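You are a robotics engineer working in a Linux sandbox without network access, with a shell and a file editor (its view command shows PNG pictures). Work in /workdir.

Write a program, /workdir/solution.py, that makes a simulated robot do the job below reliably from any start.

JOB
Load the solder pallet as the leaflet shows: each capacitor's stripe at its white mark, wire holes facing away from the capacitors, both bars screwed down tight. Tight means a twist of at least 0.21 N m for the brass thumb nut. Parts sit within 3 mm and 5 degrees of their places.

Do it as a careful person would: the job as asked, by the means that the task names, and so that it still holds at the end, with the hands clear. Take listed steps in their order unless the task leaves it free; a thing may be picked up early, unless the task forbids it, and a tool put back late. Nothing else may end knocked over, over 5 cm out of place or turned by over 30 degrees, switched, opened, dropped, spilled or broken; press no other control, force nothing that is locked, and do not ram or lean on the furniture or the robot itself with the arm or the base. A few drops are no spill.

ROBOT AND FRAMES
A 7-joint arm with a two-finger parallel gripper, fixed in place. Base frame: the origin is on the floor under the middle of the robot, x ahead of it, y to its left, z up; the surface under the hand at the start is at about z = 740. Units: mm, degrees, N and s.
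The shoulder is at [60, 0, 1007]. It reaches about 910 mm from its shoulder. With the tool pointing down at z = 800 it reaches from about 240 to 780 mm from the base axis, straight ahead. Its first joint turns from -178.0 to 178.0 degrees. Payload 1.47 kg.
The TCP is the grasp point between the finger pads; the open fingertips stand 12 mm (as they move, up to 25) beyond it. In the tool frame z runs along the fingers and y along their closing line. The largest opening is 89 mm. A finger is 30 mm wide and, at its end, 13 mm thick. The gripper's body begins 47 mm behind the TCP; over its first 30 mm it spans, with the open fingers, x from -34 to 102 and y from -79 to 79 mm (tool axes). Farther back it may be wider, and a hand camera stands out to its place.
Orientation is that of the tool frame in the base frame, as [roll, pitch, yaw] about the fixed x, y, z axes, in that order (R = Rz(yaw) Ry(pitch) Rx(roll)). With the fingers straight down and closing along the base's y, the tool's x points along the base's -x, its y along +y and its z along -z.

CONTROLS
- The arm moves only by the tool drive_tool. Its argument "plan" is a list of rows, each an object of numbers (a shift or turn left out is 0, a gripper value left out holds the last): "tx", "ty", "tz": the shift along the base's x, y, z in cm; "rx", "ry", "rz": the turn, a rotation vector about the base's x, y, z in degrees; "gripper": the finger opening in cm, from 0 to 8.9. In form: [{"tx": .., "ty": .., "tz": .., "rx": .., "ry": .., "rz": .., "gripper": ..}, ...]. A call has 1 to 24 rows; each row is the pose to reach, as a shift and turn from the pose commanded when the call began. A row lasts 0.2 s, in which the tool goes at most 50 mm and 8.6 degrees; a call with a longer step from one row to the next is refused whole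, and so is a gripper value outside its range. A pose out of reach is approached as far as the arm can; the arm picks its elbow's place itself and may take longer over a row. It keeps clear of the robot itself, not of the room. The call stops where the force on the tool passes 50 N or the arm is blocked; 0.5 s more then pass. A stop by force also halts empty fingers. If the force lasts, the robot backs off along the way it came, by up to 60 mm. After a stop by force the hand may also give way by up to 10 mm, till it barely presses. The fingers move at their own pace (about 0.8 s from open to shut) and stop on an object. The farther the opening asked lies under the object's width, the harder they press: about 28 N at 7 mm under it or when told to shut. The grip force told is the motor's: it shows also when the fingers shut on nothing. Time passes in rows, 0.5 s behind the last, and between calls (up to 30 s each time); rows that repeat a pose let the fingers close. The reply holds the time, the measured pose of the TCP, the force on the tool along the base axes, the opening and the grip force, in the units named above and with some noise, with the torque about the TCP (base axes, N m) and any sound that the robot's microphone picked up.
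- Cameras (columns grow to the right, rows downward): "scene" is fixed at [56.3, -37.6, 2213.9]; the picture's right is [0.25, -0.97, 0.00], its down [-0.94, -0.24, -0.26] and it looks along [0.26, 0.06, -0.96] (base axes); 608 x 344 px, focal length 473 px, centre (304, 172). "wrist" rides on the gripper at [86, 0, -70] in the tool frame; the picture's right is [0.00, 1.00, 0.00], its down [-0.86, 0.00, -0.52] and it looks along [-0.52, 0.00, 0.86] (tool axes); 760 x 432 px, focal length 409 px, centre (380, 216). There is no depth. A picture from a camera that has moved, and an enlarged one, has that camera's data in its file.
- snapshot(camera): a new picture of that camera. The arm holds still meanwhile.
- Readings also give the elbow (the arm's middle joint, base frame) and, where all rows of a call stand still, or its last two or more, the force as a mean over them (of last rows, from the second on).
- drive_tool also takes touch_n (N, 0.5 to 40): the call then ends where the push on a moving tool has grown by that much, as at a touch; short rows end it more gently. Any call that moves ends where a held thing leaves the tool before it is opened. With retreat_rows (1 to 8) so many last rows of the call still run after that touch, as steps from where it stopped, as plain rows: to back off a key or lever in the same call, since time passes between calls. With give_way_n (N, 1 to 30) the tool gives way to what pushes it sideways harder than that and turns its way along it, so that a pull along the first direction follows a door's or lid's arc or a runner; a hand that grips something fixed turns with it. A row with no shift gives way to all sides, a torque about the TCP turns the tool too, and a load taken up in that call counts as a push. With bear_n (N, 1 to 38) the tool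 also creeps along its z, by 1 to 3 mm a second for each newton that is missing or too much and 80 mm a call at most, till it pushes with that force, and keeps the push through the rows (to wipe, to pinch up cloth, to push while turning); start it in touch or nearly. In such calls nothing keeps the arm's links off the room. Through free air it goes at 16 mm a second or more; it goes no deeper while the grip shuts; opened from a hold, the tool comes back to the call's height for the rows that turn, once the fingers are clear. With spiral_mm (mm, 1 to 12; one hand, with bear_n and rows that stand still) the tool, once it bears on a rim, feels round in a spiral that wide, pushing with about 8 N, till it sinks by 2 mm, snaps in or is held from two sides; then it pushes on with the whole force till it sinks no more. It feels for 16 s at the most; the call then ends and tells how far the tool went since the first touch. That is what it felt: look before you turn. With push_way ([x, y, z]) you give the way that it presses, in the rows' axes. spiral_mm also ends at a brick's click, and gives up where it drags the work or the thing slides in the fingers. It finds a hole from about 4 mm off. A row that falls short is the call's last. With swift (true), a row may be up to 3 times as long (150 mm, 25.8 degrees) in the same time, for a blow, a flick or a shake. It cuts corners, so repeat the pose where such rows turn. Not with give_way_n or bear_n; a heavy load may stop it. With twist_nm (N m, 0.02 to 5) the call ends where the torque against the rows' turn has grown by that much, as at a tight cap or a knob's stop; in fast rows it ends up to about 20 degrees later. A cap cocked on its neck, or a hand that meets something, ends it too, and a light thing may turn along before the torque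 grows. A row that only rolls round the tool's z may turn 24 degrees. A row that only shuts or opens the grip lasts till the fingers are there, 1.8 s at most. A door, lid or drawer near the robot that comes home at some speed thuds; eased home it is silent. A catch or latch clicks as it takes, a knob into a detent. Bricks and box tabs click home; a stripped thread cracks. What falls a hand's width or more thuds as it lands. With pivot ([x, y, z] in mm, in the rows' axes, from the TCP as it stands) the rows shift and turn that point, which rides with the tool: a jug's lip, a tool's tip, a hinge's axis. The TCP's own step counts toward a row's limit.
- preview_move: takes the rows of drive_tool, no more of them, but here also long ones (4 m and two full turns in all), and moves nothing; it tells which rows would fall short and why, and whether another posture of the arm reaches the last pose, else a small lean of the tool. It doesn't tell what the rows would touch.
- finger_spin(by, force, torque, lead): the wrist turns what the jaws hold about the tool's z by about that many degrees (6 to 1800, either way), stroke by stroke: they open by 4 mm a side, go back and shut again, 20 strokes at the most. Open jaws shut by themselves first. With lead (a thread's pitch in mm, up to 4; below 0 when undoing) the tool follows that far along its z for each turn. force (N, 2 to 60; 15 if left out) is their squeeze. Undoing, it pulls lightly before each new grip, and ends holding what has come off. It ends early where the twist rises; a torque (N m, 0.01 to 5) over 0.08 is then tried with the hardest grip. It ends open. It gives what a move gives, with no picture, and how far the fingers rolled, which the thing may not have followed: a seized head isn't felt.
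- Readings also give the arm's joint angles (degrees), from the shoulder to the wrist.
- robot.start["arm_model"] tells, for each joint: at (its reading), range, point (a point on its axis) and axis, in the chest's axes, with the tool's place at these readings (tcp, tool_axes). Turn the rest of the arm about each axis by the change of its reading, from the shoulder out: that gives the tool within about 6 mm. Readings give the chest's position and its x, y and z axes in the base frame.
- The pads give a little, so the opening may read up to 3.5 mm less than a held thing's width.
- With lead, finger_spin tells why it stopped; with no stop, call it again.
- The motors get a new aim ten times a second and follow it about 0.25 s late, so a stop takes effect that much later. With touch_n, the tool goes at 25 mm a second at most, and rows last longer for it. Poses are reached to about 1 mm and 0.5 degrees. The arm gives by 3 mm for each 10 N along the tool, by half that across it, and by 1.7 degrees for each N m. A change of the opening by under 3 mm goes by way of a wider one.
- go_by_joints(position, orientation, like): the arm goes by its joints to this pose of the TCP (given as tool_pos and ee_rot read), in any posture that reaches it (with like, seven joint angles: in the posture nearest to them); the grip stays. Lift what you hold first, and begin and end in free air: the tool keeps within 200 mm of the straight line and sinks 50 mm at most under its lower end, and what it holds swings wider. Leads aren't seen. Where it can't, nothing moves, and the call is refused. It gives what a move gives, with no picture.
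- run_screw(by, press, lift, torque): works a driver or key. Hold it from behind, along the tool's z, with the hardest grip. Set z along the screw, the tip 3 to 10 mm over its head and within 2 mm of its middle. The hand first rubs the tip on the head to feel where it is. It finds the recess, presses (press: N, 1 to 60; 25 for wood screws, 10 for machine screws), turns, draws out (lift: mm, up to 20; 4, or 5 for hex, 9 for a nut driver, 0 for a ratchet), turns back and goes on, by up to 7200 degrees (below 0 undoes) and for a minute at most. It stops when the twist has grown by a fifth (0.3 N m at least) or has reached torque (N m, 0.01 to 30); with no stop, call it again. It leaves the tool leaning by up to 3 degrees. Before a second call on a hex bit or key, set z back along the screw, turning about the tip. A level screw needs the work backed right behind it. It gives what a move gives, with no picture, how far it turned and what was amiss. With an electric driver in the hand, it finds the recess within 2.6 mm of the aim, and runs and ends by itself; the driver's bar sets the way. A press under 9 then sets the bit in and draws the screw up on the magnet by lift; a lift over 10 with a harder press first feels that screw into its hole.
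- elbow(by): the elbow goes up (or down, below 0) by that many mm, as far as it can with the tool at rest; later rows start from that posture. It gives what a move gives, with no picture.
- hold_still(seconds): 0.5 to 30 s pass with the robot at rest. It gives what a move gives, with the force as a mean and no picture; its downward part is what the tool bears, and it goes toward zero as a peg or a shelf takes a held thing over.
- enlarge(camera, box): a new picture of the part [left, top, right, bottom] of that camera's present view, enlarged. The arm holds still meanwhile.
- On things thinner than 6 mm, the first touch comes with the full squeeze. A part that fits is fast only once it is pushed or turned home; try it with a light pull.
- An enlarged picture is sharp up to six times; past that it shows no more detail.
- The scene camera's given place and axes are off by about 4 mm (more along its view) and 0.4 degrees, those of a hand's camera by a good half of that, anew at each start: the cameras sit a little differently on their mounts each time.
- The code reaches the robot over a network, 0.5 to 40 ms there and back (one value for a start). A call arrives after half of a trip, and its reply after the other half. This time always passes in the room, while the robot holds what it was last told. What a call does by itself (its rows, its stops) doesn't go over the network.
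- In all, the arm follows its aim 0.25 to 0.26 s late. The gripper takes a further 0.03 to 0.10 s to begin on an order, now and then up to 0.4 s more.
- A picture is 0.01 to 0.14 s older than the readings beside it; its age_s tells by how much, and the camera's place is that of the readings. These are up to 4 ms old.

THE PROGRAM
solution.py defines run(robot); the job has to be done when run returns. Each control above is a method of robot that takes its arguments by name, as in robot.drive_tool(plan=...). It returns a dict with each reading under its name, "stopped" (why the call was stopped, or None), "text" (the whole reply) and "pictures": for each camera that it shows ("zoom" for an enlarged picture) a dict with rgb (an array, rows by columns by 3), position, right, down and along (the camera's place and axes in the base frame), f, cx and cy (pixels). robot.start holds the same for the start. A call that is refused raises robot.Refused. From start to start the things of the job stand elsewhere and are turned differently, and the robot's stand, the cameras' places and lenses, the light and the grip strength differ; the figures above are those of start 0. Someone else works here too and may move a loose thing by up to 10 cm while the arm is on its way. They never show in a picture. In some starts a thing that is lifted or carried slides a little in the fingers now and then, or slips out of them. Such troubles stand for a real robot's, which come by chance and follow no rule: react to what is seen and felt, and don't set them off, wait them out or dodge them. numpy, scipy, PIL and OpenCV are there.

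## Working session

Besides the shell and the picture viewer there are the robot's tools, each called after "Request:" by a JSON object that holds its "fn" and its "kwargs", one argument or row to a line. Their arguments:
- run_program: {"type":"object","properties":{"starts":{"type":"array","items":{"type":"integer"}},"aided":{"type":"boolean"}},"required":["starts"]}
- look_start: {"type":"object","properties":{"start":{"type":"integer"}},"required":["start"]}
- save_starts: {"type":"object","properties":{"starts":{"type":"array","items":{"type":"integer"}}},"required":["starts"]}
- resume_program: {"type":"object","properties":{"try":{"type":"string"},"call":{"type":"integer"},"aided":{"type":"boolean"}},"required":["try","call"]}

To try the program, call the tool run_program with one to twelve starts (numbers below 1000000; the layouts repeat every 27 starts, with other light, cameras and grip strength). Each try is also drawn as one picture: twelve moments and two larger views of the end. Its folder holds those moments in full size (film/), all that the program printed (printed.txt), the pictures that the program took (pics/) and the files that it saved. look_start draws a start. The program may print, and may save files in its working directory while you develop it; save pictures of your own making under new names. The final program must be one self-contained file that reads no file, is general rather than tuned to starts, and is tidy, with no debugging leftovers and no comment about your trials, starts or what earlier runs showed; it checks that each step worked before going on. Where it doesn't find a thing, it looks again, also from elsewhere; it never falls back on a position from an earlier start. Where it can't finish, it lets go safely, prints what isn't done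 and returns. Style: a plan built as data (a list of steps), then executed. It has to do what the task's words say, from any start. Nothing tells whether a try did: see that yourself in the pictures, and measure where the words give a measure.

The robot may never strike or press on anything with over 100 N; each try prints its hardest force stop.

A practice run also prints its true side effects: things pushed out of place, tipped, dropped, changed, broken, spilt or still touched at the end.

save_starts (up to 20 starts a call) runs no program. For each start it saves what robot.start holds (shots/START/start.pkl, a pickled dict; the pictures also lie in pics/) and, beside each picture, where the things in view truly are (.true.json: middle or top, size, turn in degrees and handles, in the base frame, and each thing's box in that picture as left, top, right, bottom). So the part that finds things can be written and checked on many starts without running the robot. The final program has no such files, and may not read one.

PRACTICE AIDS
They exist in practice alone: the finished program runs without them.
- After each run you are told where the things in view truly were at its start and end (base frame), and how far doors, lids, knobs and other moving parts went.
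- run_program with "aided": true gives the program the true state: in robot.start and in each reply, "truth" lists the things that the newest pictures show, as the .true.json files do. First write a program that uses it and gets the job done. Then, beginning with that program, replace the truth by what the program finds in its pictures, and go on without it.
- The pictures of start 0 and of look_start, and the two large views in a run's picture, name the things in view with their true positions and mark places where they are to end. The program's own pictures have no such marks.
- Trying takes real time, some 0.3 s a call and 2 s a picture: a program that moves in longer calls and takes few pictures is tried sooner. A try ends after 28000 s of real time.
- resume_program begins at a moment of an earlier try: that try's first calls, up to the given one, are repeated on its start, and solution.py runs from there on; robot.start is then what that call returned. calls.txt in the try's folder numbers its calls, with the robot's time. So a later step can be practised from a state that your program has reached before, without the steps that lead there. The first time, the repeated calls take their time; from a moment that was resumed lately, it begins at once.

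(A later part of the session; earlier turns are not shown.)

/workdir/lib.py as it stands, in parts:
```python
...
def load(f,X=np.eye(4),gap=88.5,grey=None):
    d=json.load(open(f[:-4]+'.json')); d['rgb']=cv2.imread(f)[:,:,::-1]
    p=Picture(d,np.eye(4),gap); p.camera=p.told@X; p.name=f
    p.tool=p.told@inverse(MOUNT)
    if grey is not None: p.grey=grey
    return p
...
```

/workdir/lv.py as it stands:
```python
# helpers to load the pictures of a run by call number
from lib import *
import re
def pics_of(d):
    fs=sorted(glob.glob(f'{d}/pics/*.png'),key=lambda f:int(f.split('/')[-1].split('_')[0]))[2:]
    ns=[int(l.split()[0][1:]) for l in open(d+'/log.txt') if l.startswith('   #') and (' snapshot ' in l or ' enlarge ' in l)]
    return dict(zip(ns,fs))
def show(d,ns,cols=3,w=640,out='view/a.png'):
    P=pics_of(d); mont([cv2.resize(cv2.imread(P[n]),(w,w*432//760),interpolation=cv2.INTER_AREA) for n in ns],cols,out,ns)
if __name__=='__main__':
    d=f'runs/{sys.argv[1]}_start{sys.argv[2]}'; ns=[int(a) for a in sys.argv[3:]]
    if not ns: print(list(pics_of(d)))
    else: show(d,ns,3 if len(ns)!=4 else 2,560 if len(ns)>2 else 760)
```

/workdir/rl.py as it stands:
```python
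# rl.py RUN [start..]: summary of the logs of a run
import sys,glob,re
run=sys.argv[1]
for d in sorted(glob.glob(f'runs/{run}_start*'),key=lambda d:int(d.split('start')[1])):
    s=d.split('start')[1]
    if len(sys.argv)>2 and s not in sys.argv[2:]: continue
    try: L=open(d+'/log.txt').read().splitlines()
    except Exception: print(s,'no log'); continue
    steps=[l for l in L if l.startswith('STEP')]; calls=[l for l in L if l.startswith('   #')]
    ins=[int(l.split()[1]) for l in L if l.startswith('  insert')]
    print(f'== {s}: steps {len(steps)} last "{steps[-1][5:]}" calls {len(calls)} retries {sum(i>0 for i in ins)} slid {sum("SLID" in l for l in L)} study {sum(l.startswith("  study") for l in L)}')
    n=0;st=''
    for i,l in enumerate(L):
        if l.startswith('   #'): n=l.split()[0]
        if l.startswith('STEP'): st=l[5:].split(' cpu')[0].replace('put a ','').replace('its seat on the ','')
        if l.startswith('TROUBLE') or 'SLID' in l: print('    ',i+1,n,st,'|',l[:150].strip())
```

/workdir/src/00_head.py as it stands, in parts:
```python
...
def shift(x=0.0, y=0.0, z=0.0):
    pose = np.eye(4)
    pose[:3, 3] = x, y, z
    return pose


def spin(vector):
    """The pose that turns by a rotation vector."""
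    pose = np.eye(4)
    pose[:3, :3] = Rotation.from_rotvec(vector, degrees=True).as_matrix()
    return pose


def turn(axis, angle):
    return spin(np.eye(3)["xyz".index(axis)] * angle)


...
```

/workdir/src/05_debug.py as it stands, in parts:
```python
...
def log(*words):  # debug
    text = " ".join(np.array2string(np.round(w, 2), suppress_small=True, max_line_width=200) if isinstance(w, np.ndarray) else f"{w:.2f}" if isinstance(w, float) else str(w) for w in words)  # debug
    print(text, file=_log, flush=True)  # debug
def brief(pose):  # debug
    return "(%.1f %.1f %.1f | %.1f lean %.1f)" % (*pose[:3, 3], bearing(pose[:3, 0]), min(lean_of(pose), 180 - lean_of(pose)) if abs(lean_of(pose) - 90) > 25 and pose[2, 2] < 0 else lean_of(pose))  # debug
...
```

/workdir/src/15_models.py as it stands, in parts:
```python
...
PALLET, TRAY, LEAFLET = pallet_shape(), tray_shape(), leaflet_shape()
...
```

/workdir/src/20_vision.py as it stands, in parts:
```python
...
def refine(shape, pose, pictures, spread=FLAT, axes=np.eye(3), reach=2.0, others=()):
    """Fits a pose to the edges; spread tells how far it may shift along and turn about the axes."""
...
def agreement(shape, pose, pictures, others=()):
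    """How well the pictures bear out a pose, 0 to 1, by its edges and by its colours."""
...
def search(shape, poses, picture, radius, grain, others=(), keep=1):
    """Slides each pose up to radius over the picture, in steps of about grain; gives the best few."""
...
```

```bash
cd /workdir; export OMP_NUM_THREADS=1 OPENBLAS_NUM_THREADS=1; cat > t8.py <<'E'
from lv import *
d='runs/017_start0'; P=pics_of(d)
X=shift(1.78,2.45,1.79)@spin([-.05,.02,-.05]); off=np.array([.63,-.56,-.61])
L=open(d+'/log.txt').read().splitlines()
snaps=[int(l.split()[0][1:]) for l in L if l.startswith('   #') and ' snapshot ' in l]
pal=shift(477.3,20,740)@turn('z',-90)
for n in [n for n in snaps if n>440]:
    p=load(P[n],X,27); p.camera=shift(*-off)@p.camera; p.grey=np.array([105.,100,88])
    r=search(PALLET,[pal@turn('z',a) for a in np.arange(-3,3.1,1)],p,16,1.0)
    if not r: continue
    T=refine(PALLET,r[0][1],[p],reach=2); 
    print(n,brief(T),np.round(agreement(PALLET,T,[p]),2),np.round(agreement(PALLET,pal,[p]),2))
    if agreement(PALLET,T,[p])[0]>.5: pal=T
E
python t8.py
```

```text
449 (476.9 20.0 740.0 | -90.0 lean 0.0) [0.62 0.36] [0.57 0.32]
451 (495.7 -30.9 740.0 | -88.0 lean 0.0) [0. 0.] [0. 0.]
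455 (541.7 -132.1 740.0 | -86.6 lean 0.0) [0.02 0.41] [0. 0.]
458 (495.4 32.9 740.0 | -93.1 lean 0.0) [0.19 0.17] [0.39 0.05]
459 (495.4 31.9 740.0 | -92.8 lean 0.0) [0.17 0.17] [0.37 0.05]
472 (476.8 2.3 740.0 | -91.7 lean 0.0) [0.27 0.28] [0.49 0.16]
485 (477.4 20.2 740.0 | -90.0 lean 0.0) [0.52 0.5 ] [0.46 0.49]
493 (477.3 20.1 740.0 | -90.0 lean 0.0) [0.53 0.52] [0.52 0.52]
528 (477.3 20.0 740.0 | -89.9 lean 0.0) [0.53 0.5 ] [0.52 0.5 ]
540 (473.5 17.5 740.0 | -90.8 lean 0.0) [0.48 0.36] [0.25 0.34]
548 (473.8 18.9 740.0 | -90.8 lean 0.0) [0.51 0.4 ] [0.25 0.38]
557 (470.7 18.9 740.0 | -91.6 lean 0.0) [0.54 0.43] [0.27 0.4 ]
568 (468.1 18.5 740.0 | -92.3 lean 0.0) [0.52 0.42] [0.27 0.41]
579 (467.8 17.2 740.0 | -92.3 lean 0.0) [0.48 0.43] [0.53 0.47]
600 (467.9 19.0 740.0 | -92.3 lean 0.0) [0.54 0.42] [0.51 0.42]
610 (468.2 18.8 740.0 | -92.3 lean 0.0) [0.55 0.44] [0.52 0.44]
620 (467.7 1.0 740.0 | -92.4 lean 0.0) [0.37 0.36] [0.52 0.31]
622 (468.4 19.0 740.0 | -92.4 lean 0.0) [0.53 0.59] [0.52 0.59]
635 (467.3 6.4 740.0 | -92.3 lean 0.0) [0.41 0.6 ] [0.46 0.43]
645 (467.4 7.0 740.0 | -92.4 lean 0.0) [0.43 0.64] [0.47 0.46]
651 (467.8 18.7 740.0 | -92.4 lean 0.0) [0.59 0.47] [0.47 0.46]
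698 (467.9 18.7 740.0 | -92.3 lean 0.0) [0.55 0.57] [0.54 0.57]
708 (468.0 18.6 740.0 | -92.3 lean 0.0) [0.56 0.54] [0.55 0.54]
718 (468.0 18.5 740.0 | -92.3 lean 0.0) [0.55 0.56] [0.55 0.56]
740 (467.7 18.7 740.0 | -92.4 lean 0.0) [0.65 0.53] [0.59 0.54]
752 (467.8 18.7 740.0 | -92.4 lean 0.0) [0.65 0.48] [0.65 0.48]
762 (468.0 18.7 740.0 | -92.3 lean 0.0) [0.65 0.5 ] [0.63 0.51]
778 (466.9 -2.5 740.0 | -92.2 lean 0.0) [0.38 0.35] [0.53 0.29]
781 (468.3 19.0 740.0 | -92.3 lean 0.0) [0.52 0.59] [0.51 0.59]
786 (467.2 0.1 740.0 | -92.3 lean 0.0) [0.39 0.51] [0.49 0.41]
788 (468.1 18.8 740.0 | -92.4 lean 0.0) [0.49 0.61] [0.48 0.63]
792 (484.4 3.0 740.0 | -95.3 lean 0.0) [0. 0.] [0. 0.]
794 (467.8 2.5 740.0 | -92.8 lean 0.0) [0.4 0.6] [0.55 0.23]
796 (468.3 19.0 740.0 | -92.5 lean 0.0) [0.56 0.53] [0.56 0.51]
799 (468.2 19.3 740.0 | -92.3 lean 0.0) [0.51 0.57] [0.5  0.57]
801 (473.3 27.3 740.0 | -90.3 lean 0.0) [0.33 0.44] [0.48 0.36]
803 (451.1 36.4 740.0 | -95.3 lean 0.0) [0. 0.] [0. 0.]
807 (467.3 -0.7 740.0 | -92.4 lean 0.0) [0.39 0.5 ] [0.49 0.43]
809 (468.3 18.9 740.0 | -92.4 lean 0.0) [0.5  0.62] [0.48 0.63]
814 (467.4 -0.1 740.0 | -92.2 lean 0.0) [0.38 0.53] [0.48 0.41]
816 (468.1 18.8 740.0 | -92.4 lean 0.0) [0.5  0.61] [0.49 0.63]
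821 (467.2 0.0 740.0 | -92.4 lean 0.0) [0.38 0.51] [0.49 0.4 ]
823 (468.1 18.5 740.0 | -92.4 lean 0.0) [0.5  0.62] [0.49 0.63]
827 (485.2 1.9 740.0 | -95.4 lean 0.0) [0. 0.] [0. 0.]
829 (467.4 2.3 740.0 | -92.7 lean 0.0) [0.4 0.7] [0.55 0.22]
831 (467.1 0.9 740.0 | -92.5 lean 0.0) [0.43 0.6 ] [0.56 0.48]
834 (468.4 19.5 740.0 | -92.3 lean 0.0) [0.53 0.58] [0.52 0.56]
836 (468.6 36.0 740.0 | -92.5 lean 0.0) [0.38 0.29] [0.53 0.35]
838 (451.5 36.6 740.0 | -95.3 lean 0.0) [0. 0.] [0. 0.]
842 (467.3 -0.6 740.0 | -92.4 lean 0.0) [0.4  0.51] [0.49 0.42]
844 (468.1 18.8 740.0 | -92.4 lean 0.0) [0.5  0.62] [0.47 0.64]
849 (467.3 0.2 740.0 | -92.3 lean 0.0) [0.39 0.52] [0.48 0.4 ]
851 (468.0 19.1 740.0 | -92.4 lean 0.0) [0.49 0.61] [0.47 0.64]
856 (467.1 -1.2 740.0 | -92.3 lean 0.0) [0.4  0.48] [0.46 0.42]
858 (468.2 18.9 740.0 | -92.4 lean 0.0) [0.49 0.62] [0.48 0.63]
862 (485.5 2.5 740.0 | -95.3 lean 0.0) [0. 0.] [0. 0.]
864 (470.3 6.0 740.0 | -95.7 lean 0.0) [0.34 0.55] [0.51 0.23]
866 (468.1 18.8 740.0 | -92.4 lean 0.0) [0.56 0.51] [0.54 0.51]
869 (468.2 19.2 740.0 | -92.3 lean 0.0) [0.51 0.55] [0.5  0.55]
871 (467.2 35.8 740.0 | -92.7 lean 0.0) [0.37 0.24] [0.5  0.33]
873 (451.2 36.1 740.0 | -95.3 lean 0.0) [0. 0.] [0. 0.]
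```

```bash
cd /workdir
grep -v "^   #" runs/017_start0/log.txt | sed -n 1,260p | grep -E "STEP|insert|study|stripe|sits|TROUBLE|SLID|FOUND" | grep -v "sits.*\[ *-\?[0-9][0-9][0-9]\?\.\|sits.* -\?[0-9][0-9][0-9]\?\.[0-9]* .*\] \[" | cut -c1-150
```

```text
STEP find the pallet cpu 0.55
STEP find the parts cpu 3.86
FOUND [('board', [0.85, 0.8, 0.8, 0.81]), ('bar', [0.73, 0.68]), ('orange relay', [0.83]), ('blue relay', [0.81, 0.72]), ('thumb nut', [0.78, 0.67]), 
STEP put a board on the far left pocket cpu 25.32
  insert 0 height 0.23 [0.13 0.26] [-0.04  0.35 -0.06]
  sits the far left pocket [ 0.45  0.33 -0.  ] [-0.    0.   -0.05]
STEP put a board on the far right pocket cpu 27.34
  insert 0 height -0.06 [0.05 0.39] [-0.05  0.1  -0.1 ]
  sits the far right pocket [-0.04  0.25  0.  ] [-0.  0.  0.]
STEP put a board on the near left pocket cpu 29.28
  insert 0 height 3.20 [ 0.7  -0.17] [-0.12 -0.2   0.14]
  insert 1 height 0.11 [ 0.45 -0.64] [-0.02  0.1   0.01]
  sits the near left pocket [ 0.65 -0.65 -0.  ] [ 0.    0.   -0.03]
STEP put a board on the near right pocket cpu 31.70
  insert 0 height 0.08 [0.16 0.57] [ 0.07  0.04 -0.01]
  sits the near right pocket [0.29 0.61 0.  ] [-0.    0.   -0.04]
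STEP put a blue relay on its seat on the far left board cpu 33.61
  insert 0 height 0.07 [ 0.24 -0.44] [ 0.03 -0.04 -0.23]
  sits its seat on the far left board [ 0.42 -0.31  0.  ] [ 0.   -0.   -0.18]
STEP put a blue relay on its seat on the far right board cpu 34.91
  insert 0 height 0.33 [ 0.51 -0.56] [-0.14 -0.13  0.02]
  sits its seat on the far right board [ 0.44 -0.83  0.  ] [-0.    0.   -0.19]
STEP put a black relay on its seat on the near left board cpu 39.43
  insert 0 height 0.12 [0.7  0.28] [-0.14  0.17  0.01]
  sits its seat on the near left board [ 0.44  0.18 -0.  ] [-0.    0.    0.57]
STEP put a black relay on its seat on the near right board cpu 40.49
  study black relay 0.43 (319.5 387.4 740.0 | 154.1 lean 0.0) free 0.44 (319.6 387.4 739.9 | 154.0 lean 0.6)
  insert 0 height 7.01 [ 1.2  -0.39] [-0.11 -0.32 -0.36]
  insert 1 height -0.06 [ 0.35 -0.02] [ 0.3  -0.12  0.17]
  sits its seat on the near right board [ 0.37  0.01 -0.  ] [-0.    0.    0.41]
STEP put a capacitor on its seat on the far left board cpu 50.02
  stripe (577.1 219.7 752.0 | -147.0 lean 0.0)
  insert 0 height 0.23 [-0.2  0.4] [-0.04  0.02 -0.12]
  stripe (552.1 50.2 752.6 | -90.0 lean 0.0)
  sits its seat on the far left board [ 0.4  0.1 -0. ] [ 0. -0. -0.]
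STEP put a capacitor on its seat on the far right board cpu 51.38
  stripe (368.3 242.7 752.0 | -48.5 lean 0.0)
  insert 0 height 0.18 [0.37 0.81] [ 0.11  0.01 -0.42]
  stripe (551.6 -86.8 752.6 | -91.5 lean 0.0)
  sits its seat on the far right board [0.51 0.74 0.  ] [-0.   0.  -1.5]
STEP put a capacitor on its seat on the near left board cpu 52.66
  stripe (517.6 290.2 752.0 | 81.5 lean 0.0)
  insert 0 height 5.81 [0.82 0.14] [0.42 0.24 0.04]
  insert 1 height 0.30 [-0.31 -0.14] [-0.2   0.11 -0.  ]
  stripe (439.4 49.1 752.6 | -91.9 lean 0.0)
  sits its seat on the near left board [-0.44 -0.36  0.  ] [-0.  0. -2.]
STEP put a capacitor on its seat on the near right board cpu 53.99
  stripe (597.7 302.4 752.0 | -71.5 lean 0.0)
  insert 0 height 0.22 [ 0.03 -0.21] [ 0.15 -0.26  0.05]
  stripe (440.3 -87.5 752.6 | -91.4 lean 0.0)
  sits its seat on the near right board [0.35 0.13 0.  ] [-0.   0.  -1.5]
STEP put a terminal block on its seat on the far left board cpu 55.26
  insert 0 height 0.02 [ 0.12 -0.11] [ 0.01 -0.21 -0.03]
  sits its seat on the far left board [-0.15 -0.34  0.  ] [-0.    0.   -0.25]
STEP put a terminal block on its seat on the far right board cpu 56.82
  insert 0 height 5.33 [ 0.56 -0.96] [ 0.07 -0.19  0.2 ]
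  insert 1 height -0.07 [ 0.39 -1.57] [ 0.17 -0.09 -0.41]
  sits its seat on the far right board [ 0.24 -1.51  0.  ] [0.   0.   0.31]
STEP put a terminal block on its seat on the near left board cpu 58.44
  insert 0 height 0.16 [-0.01 -0.54] [ 0.5  -0.01  0.2 ]
  sits its seat on the near left board [ 0.01 -0.27  0.  ] [0.   0.   1.25]
STEP put a terminal block on its seat on the near right board cpu 60.13
  insert 0 height -0.32 [0.52 0.23] [-0.03 -0.07  0.29]
  sits its seat on the near right board [ 0.89 -0.18  0.  ] [0.   0.   0.65]
STEP put a bar on the left posts cpu 62.11
  insert 0 height 0.63 [-0.11  0.11] [-0.16 -0.03  0.03]
  sits the left posts [-0.5  -0.01  0.  ] [0.   0.   0.03]
STEP put a bar on the right posts cpu 64.33
  insert 0 height 0.82 [0.02 0.1 ] [-0.16 -0.03 -0.19]
  sits the right posts [-1.56 -0.19  0.  ] [ 0.    0.   -0.25]
STEP put a thumb nut on the left stud cpu 66.86
```

Request:
{"fn": "run_program", "kwargs": {
  "starts": [28,30,42,44,49,51]
}}

```text
start 28: the program ran to its end; ended at 1449 s after 636 calls; force stops 0; side effects: none; picture: runs/018_start28/film.png
truly, at the start (base frame, mm): small circuit board middle [414.0, -513.0, 753.0], turned 101.0 degrees; small circuit board middle [422.0, -289.0, 753.0], turned -97.0 degrees; small circuit board middle [528.0, -436.0, 753.0], turned 93.0 degrees; small circuit board middle [848.0, -340.0, 753.0], turned -95.0 degrees; blue power relay middle [363.0, 358.0, 755.0], turned -5.0 degrees; blue power relay middle [513.0, 433.0, 755.0], turned 125.0 degrees; black power relay middle [665.0, 431.0, 755.0], turned -154.0 degrees; black power relay middle [668.0, 349.0, 767.0], turned 80.0 degrees; capacitor middle [760.0, 327.0, 755.0], turned -116.0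 degrees; capacitor middle [576.0, 263.0, 767.0], turned -127.0 degrees; capacitor middle [507.0, 343.0, 767.0], turned 88.0 degrees; capacitor middle [487.0, 278.0, 767.0], turned -155.0 degrees; terminal block middle [695.0, 48.0, 750.0], turned -170.0 degrees; terminal block middle [458.0, 358.0, 762.0], turned -151.0 degrees; terminal block middle [706.0, 112.0, 750.0], turned -53.0 degrees; terminal block middle [744.0, -65.0, 750.0], turned 59.0 degrees
truly, at the end (base frame, mm): small circuit board middle [470.0, 40.0, 764.0], turned -90.0 degrees; small circuit board middle [582.0, 39.0, 764.0], turned -90.0 degrees; small circuit board middle [582.0, -98.0, 764.0], turned -90.0 degrees; small circuit board middle [471.0, -99.0, 764.0], turned -90.0 degrees; blue power relay middle [583.0, 77.0, 768.0], turned 89.0 degrees; blue power relay middle [582.0, -60.0, 768.0], turned -90.0 degrees; black power relay middle [471.0, -60.0, 768.0], turned 90.0 degrees; black power relay middle [469.0, 78.0, 768.0], turned -90.0 degrees; capacitor middle [489.0, -138.0, 768.0], turned -87.0 degrees; capacitor middle [600.0, 0.0, 768.0], turned -90.0 degrees; capacitor middle [488.0, 1.0, 768.0], turned -91.0 degrees; capacitor middle [600.0, -137.0, 768.0], turned -88.0 degrees; terminal block middle [557.0, 0.0, 763.0], turned -90.0 degrees; terminal block middle [446.0, -138.0, 763.0], turned -90.0 degrees; terminal block middle [445.0, 0.0, 763.0], turned -90.0 degrees; terminal block middle [557.0, -137.0, 763.0], turned -90.0 degrees

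start 30: the program ran to its end; ended at 1033 s after 552 calls; force stops 0; side effects: none; picture: runs/018_start30/film.png
truly, at the start (base frame, mm): small circuit board middle [366.0, -437.0, 753.0], turned -93.0 degrees; small circuit board middle [376.0, -219.0, 753.0], turned -102.0 degrees; small circuit board middle [541.0, -366.0, 753.0], turned -88.0 degrees; small circuit board middle [538.0, -168.0, 753.0], turned -91.0 degrees; blue power relay middle [414.0, 426.0, 767.0], turned -85.0 degrees; blue power relay middle [734.0, 331.0, 755.0], turned -140.0 degrees; black power relay middle [326.0, 473.0, 755.0], turned 177.0 degrees; black power relay middle [534.0, 532.0, 755.0], turned 20.0 degrees; capacitor middle [604.0, 270.0, 767.0], turned -26.0 degrees; capacitor middle [522.0, 233.0, 756.0], turned -68.0 degrees; capacitor middle [481.0, 361.0, 767.0], turned -30.0 degrees; capacitor middle [408.0, 275.0, 767.0], turned -89.0 degrees; terminal block middle [649.0, 187.0, 750.0], turned 23.0 degrees; terminal block middle [465.0, 510.0, 750.0], turned 24.0 degrees; terminal block middle [634.0, 509.0, 750.0], turned 152.0 degrees; terminal block middle [324.0, 302.0, 750.0], turned 35.0 degrees
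truly, at the end (base frame, mm): small circuit board middle [421.0, 1.0, 764.0], turned -90.0 degrees; small circuit board middle [533.0, 0.0, 764.0], turned -90.0 degrees; small circuit board middle [421.0, 139.0, 764.0], turned -90.0 degrees; small circuit board middle [533.0, 139.0, 764.0], turned -90.0 degrees; blue power relay middle [533.0, 178.0, 768.0], turned 89.0 degrees; blue power relay middle [533.0, 38.0, 768.0], turned -90.0 degrees; black power relay middle [420.0, 40.0, 768.0], turned -90.0 degrees; black power relay middle [421.0, 177.0, 768.0], turned -90.0 degrees; capacitor middle [418.0, -386.0, 751.0], turned -82.0 degrees; capacitor middle [551.0, -39.0, 768.0], turned -92.0 degrees; terminal block middle [649.0, 187.0, 750.0], turned 23.0 degrees; terminal block middle [465.0, 510.0, 750.0], turned 24.0 degrees; terminal block middle [634.0, 509.0, 750.0], turned 152.0 degrees; terminal block middle [324.0, 302.0, 750.0], turned 35.0 degrees; hold-down bar middle [686.0, -228.0, 746.0], turned 176.0 degrees; hold-down bar middle [629.0, -240.0, 746.0], turned 2.0 degrees
Stopped: the arm did not get there: None.
Not done: put a capacitor on its seat on the near right board; put a terminal block on its seat on the far left board; put a terminal block on its seat on the far right board; put a terminal block on its seat on the near left board.
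The hand is not clear: the arm did not get there: None.

start 42: the program ran to its end; ended at 888 s after 405 calls; force stops 0; side effects: none; picture: runs/018_start42/film.png
truly, at the start (base frame, mm): small circuit board middle [410.0, -271.0, 753.0], turned 93.0 degrees; small circuit board middle [411.0, -117.0, 753.0], turned -89.0 degrees; small circuit board middle [551.0, -270.0, 753.0], turned -94.0 degrees; small circuit board middle [538.0, -115.0, 753.0], turned -92.0 degrees; blue power relay middle [395.0, 553.0, 755.0], turned -60.0 degrees; blue power relay middle [706.0, 234.0, 755.0], turned -164.0 degrees; black power relay middle [784.0, 395.0, 755.0], turned -85.0 degrees; black power relay middle [742.0, 330.0, 755.0], turned -129.0 degrees; capacitor middle [629.0, 403.0, 767.0], turned -110.0 degrees; capacitor middle [597.0, 349.0, 767.0], turned -49.0 degrees; capacitor middle [455.0, 414.0, 767.0], turned -136.0 degrees; capacitor middle [411.0, 371.0, 767.0], turned 66.0 degrees; terminal block middle [474.0, 582.0, 750.0], turned 171.0 degrees; terminal block middle [554.0, 326.0, 762.0], turned -115.0 degrees; terminal block middle [422.0, 283.0, 747.0], turned 179.0 degrees; terminal block middle [590.0, 567.0, 750.0], turned 142.0 degrees
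truly, at the end (base frame, mm): small circuit board middle [583.0, 52.0, 764.0], turned -90.0 degrees; small circuit board middle [411.0, -117.0, 753.0], turned -89.0 degrees; small circuit board middle [549.0, -299.0, 753.0], turned -180.0 degrees; small circuit board middle [576.0, -179.0, 753.0], turned 0.0 degrees; blue power relay middle [395.0, 553.0, 755.0], turned -60.0 degrees; blue power relay middle [706.0, 234.0, 755.0], turned -164.0 degrees; black power relay middle [784.0, 395.0, 755.0], turned -85.0 degrees; black power relay middle [742.0, 330.0, 755.0], turned -129.0 degrees; capacitor middle [629.0, 403.0, 767.0], turned -110.0 degrees; capacitor middle [597.0, 349.0, 767.0], turned -49.0 degrees; capacitor middle [455.0, 414.0, 767.0], turned -136.0 degrees; capacitor middle [411.0, 371.0, 767.0], turned 66.0 degrees; terminal block middle [474.0, 582.0, 750.0], turned 171.0 degrees; terminal block middle [554.0, 326.0, 762.0], turned -115.0 degrees; terminal block middle [422.0, 283.0, 747.0], turned 179.0 degrees; terminal block middle [590.0, 567.0, 750.0], turned 142.0 degrees
Stopped: no board could be put there.
Not done: put a board on the near left pocket; put a board on the near right pocket; put a blue relay on its seat on the far left board; put a blue relay on its seat on the far right board.

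start 44: the program ran to its end; ended at 1667 s after 736 calls; force stops 1, the hardest at 50 N; side effects: none; picture: runs/018_start44/film.png
truly, at the start (base frame, mm): small circuit board middle [287.0, -417.0, 753.0], turned -91.0 degrees; small circuit board middle [399.0, -428.0, 753.0], turned -79.0 degrees; small circuit board middle [382.0, -265.0, 753.0], turned -81.0 degrees; blue power relay middle [461.0, 407.0, 755.0], turned -103.0 degrees; blue power relay middle [502.0, 328.0, 767.0], turned 107.0 degrees; black power relay middle [531.0, 404.0, 755.0], turned 165.0 degrees; black power relay middle [626.0, 281.0, 755.0], turned 163.0 degrees; capacitor middle [604.0, 216.0, 755.0], turned 18.0 degrees; capacitor middle [438.0, 278.0, 767.0], turned 76.0 degrees; capacitor middle [379.0, 280.0, 767.0], turned 12.0 degrees; capacitor middle [321.0, 261.0, 767.0], turned -100.0 degrees; terminal block middle [620.0, 78.0, 750.0], turned -152.0 degrees; terminal block middle [351.0, 421.0, 750.0], turned -108.0 degrees; terminal block middle [215.0, 45.0, 750.0], turned -95.0 degrees; terminal block middle [228.0, 378.0, 750.0], turned -180.0 degrees; hold-down bar middle [682.0, -301.0, 746.0], turned -85.0 degrees
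truly, at the end (base frame, mm): small circuit board middle [321.0, 39.0, 764.0], turned -90.0 degrees; small circuit board middle [433.0, -100.0, 764.0], turned -90.0 degrees; small circuit board middle [320.0, -100.0, 764.0], turned -90.0 degrees; small circuit board middle [434.0, 39.0, 764.0], turned -90.0 degrees; blue power relay middle [433.0, -62.0, 768.0], turned 90.0 degrees; blue power relay middle [434.0, 77.0, 768.0], turned -90.0 degrees; black power relay middle [320.0, -61.0, 768.0], turned -90.0 degrees; black power relay middle [321.0, 77.0, 768.0], turned -90.0 degrees; capacitor middle [338.0, -139.0, 768.0], turned -89.0 degrees; capacitor middle [339.0, 0.0, 768.0], turned -90.0 degrees; capacitor middle [451.0, -138.0, 768.0], turned -87.0 degrees; capacitor middle [452.0, 0.0, 768.0], turned -91.0 degrees; terminal block middle [409.0, 0.0, 763.0], turned -90.0 degrees; terminal block middle [297.0, 0.0, 763.0], turned -90.0 degrees; terminal block middle [295.0, -139.0, 763.0], turned -90.0 degrees; terminal block middle [408.0, -139.0, 763.0], turned -90.0 degrees

start 49: the program ran to its end; ended at 691 s after 416 calls; force stops 0; side effects: none; picture: runs/018_start49/film.png
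truly, at the start (base frame, mm): small circuit board middle [481.0, -559.0, 753.0], turned -8.0 degrees; small circuit board middle [432.0, -291.0, 753.0], turned -98.0 degrees; small circuit board middle [544.0, -418.0, 753.0], turned -93.0 degrees; small circuit board middle [542.0, -270.0, 753.0], turned -87.0 degrees; blue power relay middle [751.0, 329.0, 755.0], turned 150.0 degrees; blue power relay middle [370.0, 377.0, 755.0], turned 3.0 degrees; black power relay middle [472.0, 408.0, 755.0], turned -21.0 degrees; black power relay middle [697.0, 123.0, 755.0], turned -36.0 degrees; capacitor middle [610.0, 258.0, 767.0], turned 153.0 degrees; capacitor middle [579.0, 137.0, 755.0], turned -121.0 degrees; capacitor middle [531.0, 261.0, 767.0], turned -30.0 degrees; capacitor middle [507.0, 200.0, 767.0], turned -142.0 degrees; terminal block middle [695.0, 317.0, 762.0], turned 62.0 degrees; terminal block middle [734.0, 190.0, 750.0], turned 95.0 degrees; terminal block middle [723.0, 51.0, 750.0], turned 80.0 degrees; terminal block middle [449.0, 279.0, 762.0], turned 88.0 degrees
truly, at the end (base frame, mm): small circuit board middle [470.0, -98.0, 764.0], turned -90.0 degrees; small circuit board middle [584.0, -99.0, 764.0], turned -90.0 degrees; small circuit board middle [471.0, 39.0, 764.0], turned -90.0 degrees; small circuit board middle [582.0, 38.0, 764.0], turned -90.0 degrees; blue power relay middle [582.0, 76.0, 768.0], turned -90.0 degrees; blue power relay middle [584.0, -61.0, 768.0], turned 90.0 degrees; black power relay middle [470.0, -60.0, 768.0], turned 90.0 degrees; black power relay middle [471.0, 76.0, 768.0], turned 90.0 degrees; capacitor middle [602.0, -138.0, 768.0], turned -89.0 degrees; capacitor middle [579.0, 137.0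, 755.0], turned -121.0 degrees; capacitor middle [427.0, -454.0, 755.0], turned -150.0 degrees; terminal block middle [695.0, 317.0, 762.0], turned 62.0 degrees; terminal block middle [734.0, 190.0, 750.0], turned 95.0 degrees; terminal block middle [723.0, 51.0, 750.0], turned 80.0 degrees; terminal block middle [449.0, 279.0, 762.0], turned 88.0 degrees; hold-down bar middle [701.0, -478.0, 746.0], turned 12.0 degrees
Stopped: no capacitor could be put there.
Not done: put a capacitor on its seat on the near left board; put a capacitor on its seat on the near right board; put a terminal block on its seat on the far left board; put a terminal block on its seat on the far right board.

start 51: the program ran to its end; ended at 1335 s after 657 calls; force stops 0; side effects: none; picture: runs/018_start51/film.png
truly, at the start (base frame, mm): small circuit board middle [451.0, -446.0, 753.0], turned 34.0 degrees; small circuit board middle [384.0, -170.0, 753.0], turned -81.0 degrees; small circuit board middle [807.0, -260.0, 753.0], turned 125.0 degrees; small circuit board middle [493.0, -192.0, 753.0], turned -85.0 degrees; blue power relay middle [500.0, 520.0, 755.0], turned 8.0 degrees; blue power relay middle [438.0, 496.0, 755.0], turned -2.0 degrees; black power relay middle [695.0, 489.0, 755.0], turned 104.0 degrees; black power relay middle [417.0, 284.0, 767.0], turned 122.0 degrees; capacitor middle [565.0, 454.0, 767.0], turned 13.0 degrees; capacitor middle [540.0, 355.0, 767.0], turned -126.0 degrees; capacitor middle [479.0, 356.0, 767.0], turned -31.0 degrees; capacitor middle [372.0, 375.0, 767.0], turned -37.0 degrees; terminal block middle [338.0, 262.0, 750.0], turned 42.0 degrees; terminal block middle [531.0, 294.0, 762.0], turned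 -58.0 degrees; terminal block middle [325.0, 469.0, 750.0], turned 69.0 degrees; terminal block middle [705.0, 89.0, 750.0], turned -10.0 degrees
truly, at the end (base frame, mm): small circuit board middle [422.0, 0.0, 764.0], turned -90.0 degrees; small circuit board middle [533.0, 140.0, 764.0], turned -90.0 degrees; small circuit board middle [420.0, 139.0, 764.0], turned -90.0 degrees; small circuit board middle [533.0, 1.0, 764.0], turned -90.0 degrees; blue power relay middle [533.0, 177.0, 768.0], turned -90.0 degrees; black power relay middle [422.0, 38.0, 768.0], turned -90.0 degrees; black power relay middle [420.0, 176.0, 768.0], turned -90.0 degrees; capacitor middle [438.0, 99.0, 768.0], turned -90.0 degrees; capacitor middle [552.0, -39.0, 768.0], turned -90.0 degrees; capacitor middle [551.0, 101.0, 768.0], turned -92.0 degrees; capacitor middle [440.0, -38.0, 768.0], turned -91.0 degrees; terminal block middle [396.0, 100.0, 763.0], turned -90.0 degrees; terminal block middle [397.0, -39.0, 763.0], turned -90.0 degrees; terminal block middle [508.0, 101.0, 763.0], turned -89.0 degrees; hold-down bar middle [477.0, 39.0, 789.0], turned 90.0 degrees; hold-down bar middle [477.0, 177.0, 789.0], turned -90.0 degrees
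```

```bash
cd /workdir; python rl.py 018; awk 'NR%6==0' mon.log | head -12; pkill -f mon.sh
```

```text
== 28: steps 25 last "take the hand away cpu 149.36" calls 636 retries 1 slid 1 study 1
     140 #83 board on the near left pocket | TROUBLE something is in the fingers' way at the board
     192 #119 board on the near right pocket | TROUBLE something is in the fingers' way at the board
     211 #133 board on the near right pocket | TROUBLE something is in the fingers' way at the board
     239 #154 board on the near right pocket | SLID
     404 #268 black relay on near right board | TROUBLE the black relay is not where it was seen
== 30: steps 14 last "put a capacitor on its seat on the near right board cpu 164.80" calls 552 retries 5 slid 5 study 4
     164 #91 board on the near right pocket | TROUBLE the arm did not get there: stopped in row 17: the held thing left the tool; the commanded pose is now the measured one
     310 #196 blue relay on far right board | TROUBLE the arm did not get there: stopped in row 12: the held thing left the tool; the commanded pose is now the measured one
     340 #218 blue relay on far right board | SLID
     378 #244 black relay on near left board | SLID
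     515 #337 capacitor on far right board | SLID
     587 #391 capacitor on far right board | TROUBLE the capacitor does not go into its place
     591 #393 capacitor on far right board | SLID
     661 #444 capacitor on near left board | SLID
     717 #480 capacitor on near right board | TROUBLE the arm did not get there: stopped in row 14: the held thing left the tool; the commanded pose is now the measured one
     756 #512 capacitor on near right board | TROUBLE the arm did not get there: stopped in row 18: the held thing left the tool; the commanded pose is now the measured one
     761 #516 capacitor on near right board | TROUBLE the arm did not get there: None
     778 #530 capacitor on near right board | TROUBLE the arm did not get there: None
     800 #548 capacitor on near right board | TROUBLE the arm did not get there: None
== 42: steps 5 last "put a board on the near left pocket cpu 102.68" calls 405 retries 0 slid 1 study 2
     86 #45 board on the far left pocket | TROUBLE the arm did not get there: None
     159 #100 board on the far right pocket | TROUBLE the board is not where it was seen
     246 #164 board on the near left pocket | TROUBLE the board is not where it was seen
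     258 #174 board on the near left pocket | TROUBLE the arm did not get there: None
     279 #188 board on the near left pocket | TROUBLE the arm did not get there: None
     286 #193 board on the near left pocket | SLID
== 44: steps 25 last "take the hand away cpu 274.06" calls 736 retries 2 slid 5 study 9
     73 #37 board on the far left pocket | SLID
     133 #77 board on the near left pocket | TROUBLE the board is not where it was seen
     182 #110 board on the near right pocket | TROUBLE the board is not where it was seen
     206 #127 board on the near right pocket | TROUBLE the arm did not get there: stopped in row 7: the held thing left the tool; the commanded pose is now the measured one
     289 #183 blue relay on far right board | TROUBLE the blue relay is not where it was seen
     392 #254 black relay on near right board | TROUBLE the arm did not get there: stopped in row 11: the held thing left the tool; the commanded pose is now the measured one
     592 #384 terminal block on far left board | TROUBLE the arm did not get there: stopped in row 19: the held thing left the tool; the commanded pose is now the measured one
     741 #489 terminal block on near right board | SLID
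     743 #490 terminal block on near right board | TROUBLE the arm did not get there: stopped in row 6: the force on the tool passed its limit at 50 N (the readings are from after the stop); the comman
     783 #522 terminal block on near right board | SLID
     820 #552 terminal block on near right board | SLID
     1041 #711 thumb nut on the right stud | SLID
== 49: steps 13 last "put a capacitor on its seat on the near left board cpu 99.04" calls 416 retries 6 slid 3 study 1
     175 #101 board on the near right pocket | SLID
     301 #187 black relay on near left board | SLID
     435 #272 capacitor on far right board | SLID
     513 #332 capacitor on far right board | TROUBLE the capacitor does not go into its place
     589 #388 capacitor on near left board | TROUBLE the arm did not get there: None
     592 #390 capacitor on near left board | TROUBLE the arm did not get there: None
     595 #392 capacitor on near left board | TROUBLE the arm did not get there: None
     598 #394 capacitor on near left board | TROUBLE the arm did not get there: None
     601 #396 capacitor on near left board | TROUBLE the arm did not get there: None
     604 #398 capacitor on near left board | TROUBLE the arm did not get there: None
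     607 #400 capacitor on near left board | TROUBLE the arm did not get there: None
     610 #402 capacitor on near left board | TROUBLE the arm did not get there: None
     613 #404 capacitor on near left board | TROUBLE the arm did not get there: None
     616 #406 capacitor on near left board | TROUBLE the arm did not get there: None
     619 #408 capacitor on near left board | TROUBLE the arm did not get there: None
     622 #410 capacitor on near left board | TROUBLE the arm did not get there: None
     625 #412 capacitor on near left board | TROUBLE the arm did not get there: None
     628 #414 capacitor on near left board | TROUBLE the arm did not get there: None
== 51: steps 25 last "take the hand away cpu 137.42" calls 657 retries 7 slid 1 study 1
     855 #569 bar on the right posts | SLID
12:35:22 1169 2818 6.28 197916 python3.13 197016 python3.13 196476 python3.13 
12:38:23 1080 2906 3.49 193908 python3.13 191628 python3.13 190348 python3.13 
12:41:24 1014 2972 1.64 192436 python3.13 191904 python3.13 161964 python3.13 
12:44:24 947 3039 1.45 197156 python3.13 194664 python3.13 194500 python3.13 
12:47:25 808 3178 1.23 194500 python3.13 170584 python3.13 157476 python3.13 
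12:50:25 730 3256 0.40 198228 python3.13 194500 python3.13 152684 python3.13 
12:53:25 487 3500 0.10 198228 python3.13 16900 python3.13 15780 python3.13 
12:56:26 347 3639 0.00 16900 python3.13 15784 python3.13 12612 process_api 
```

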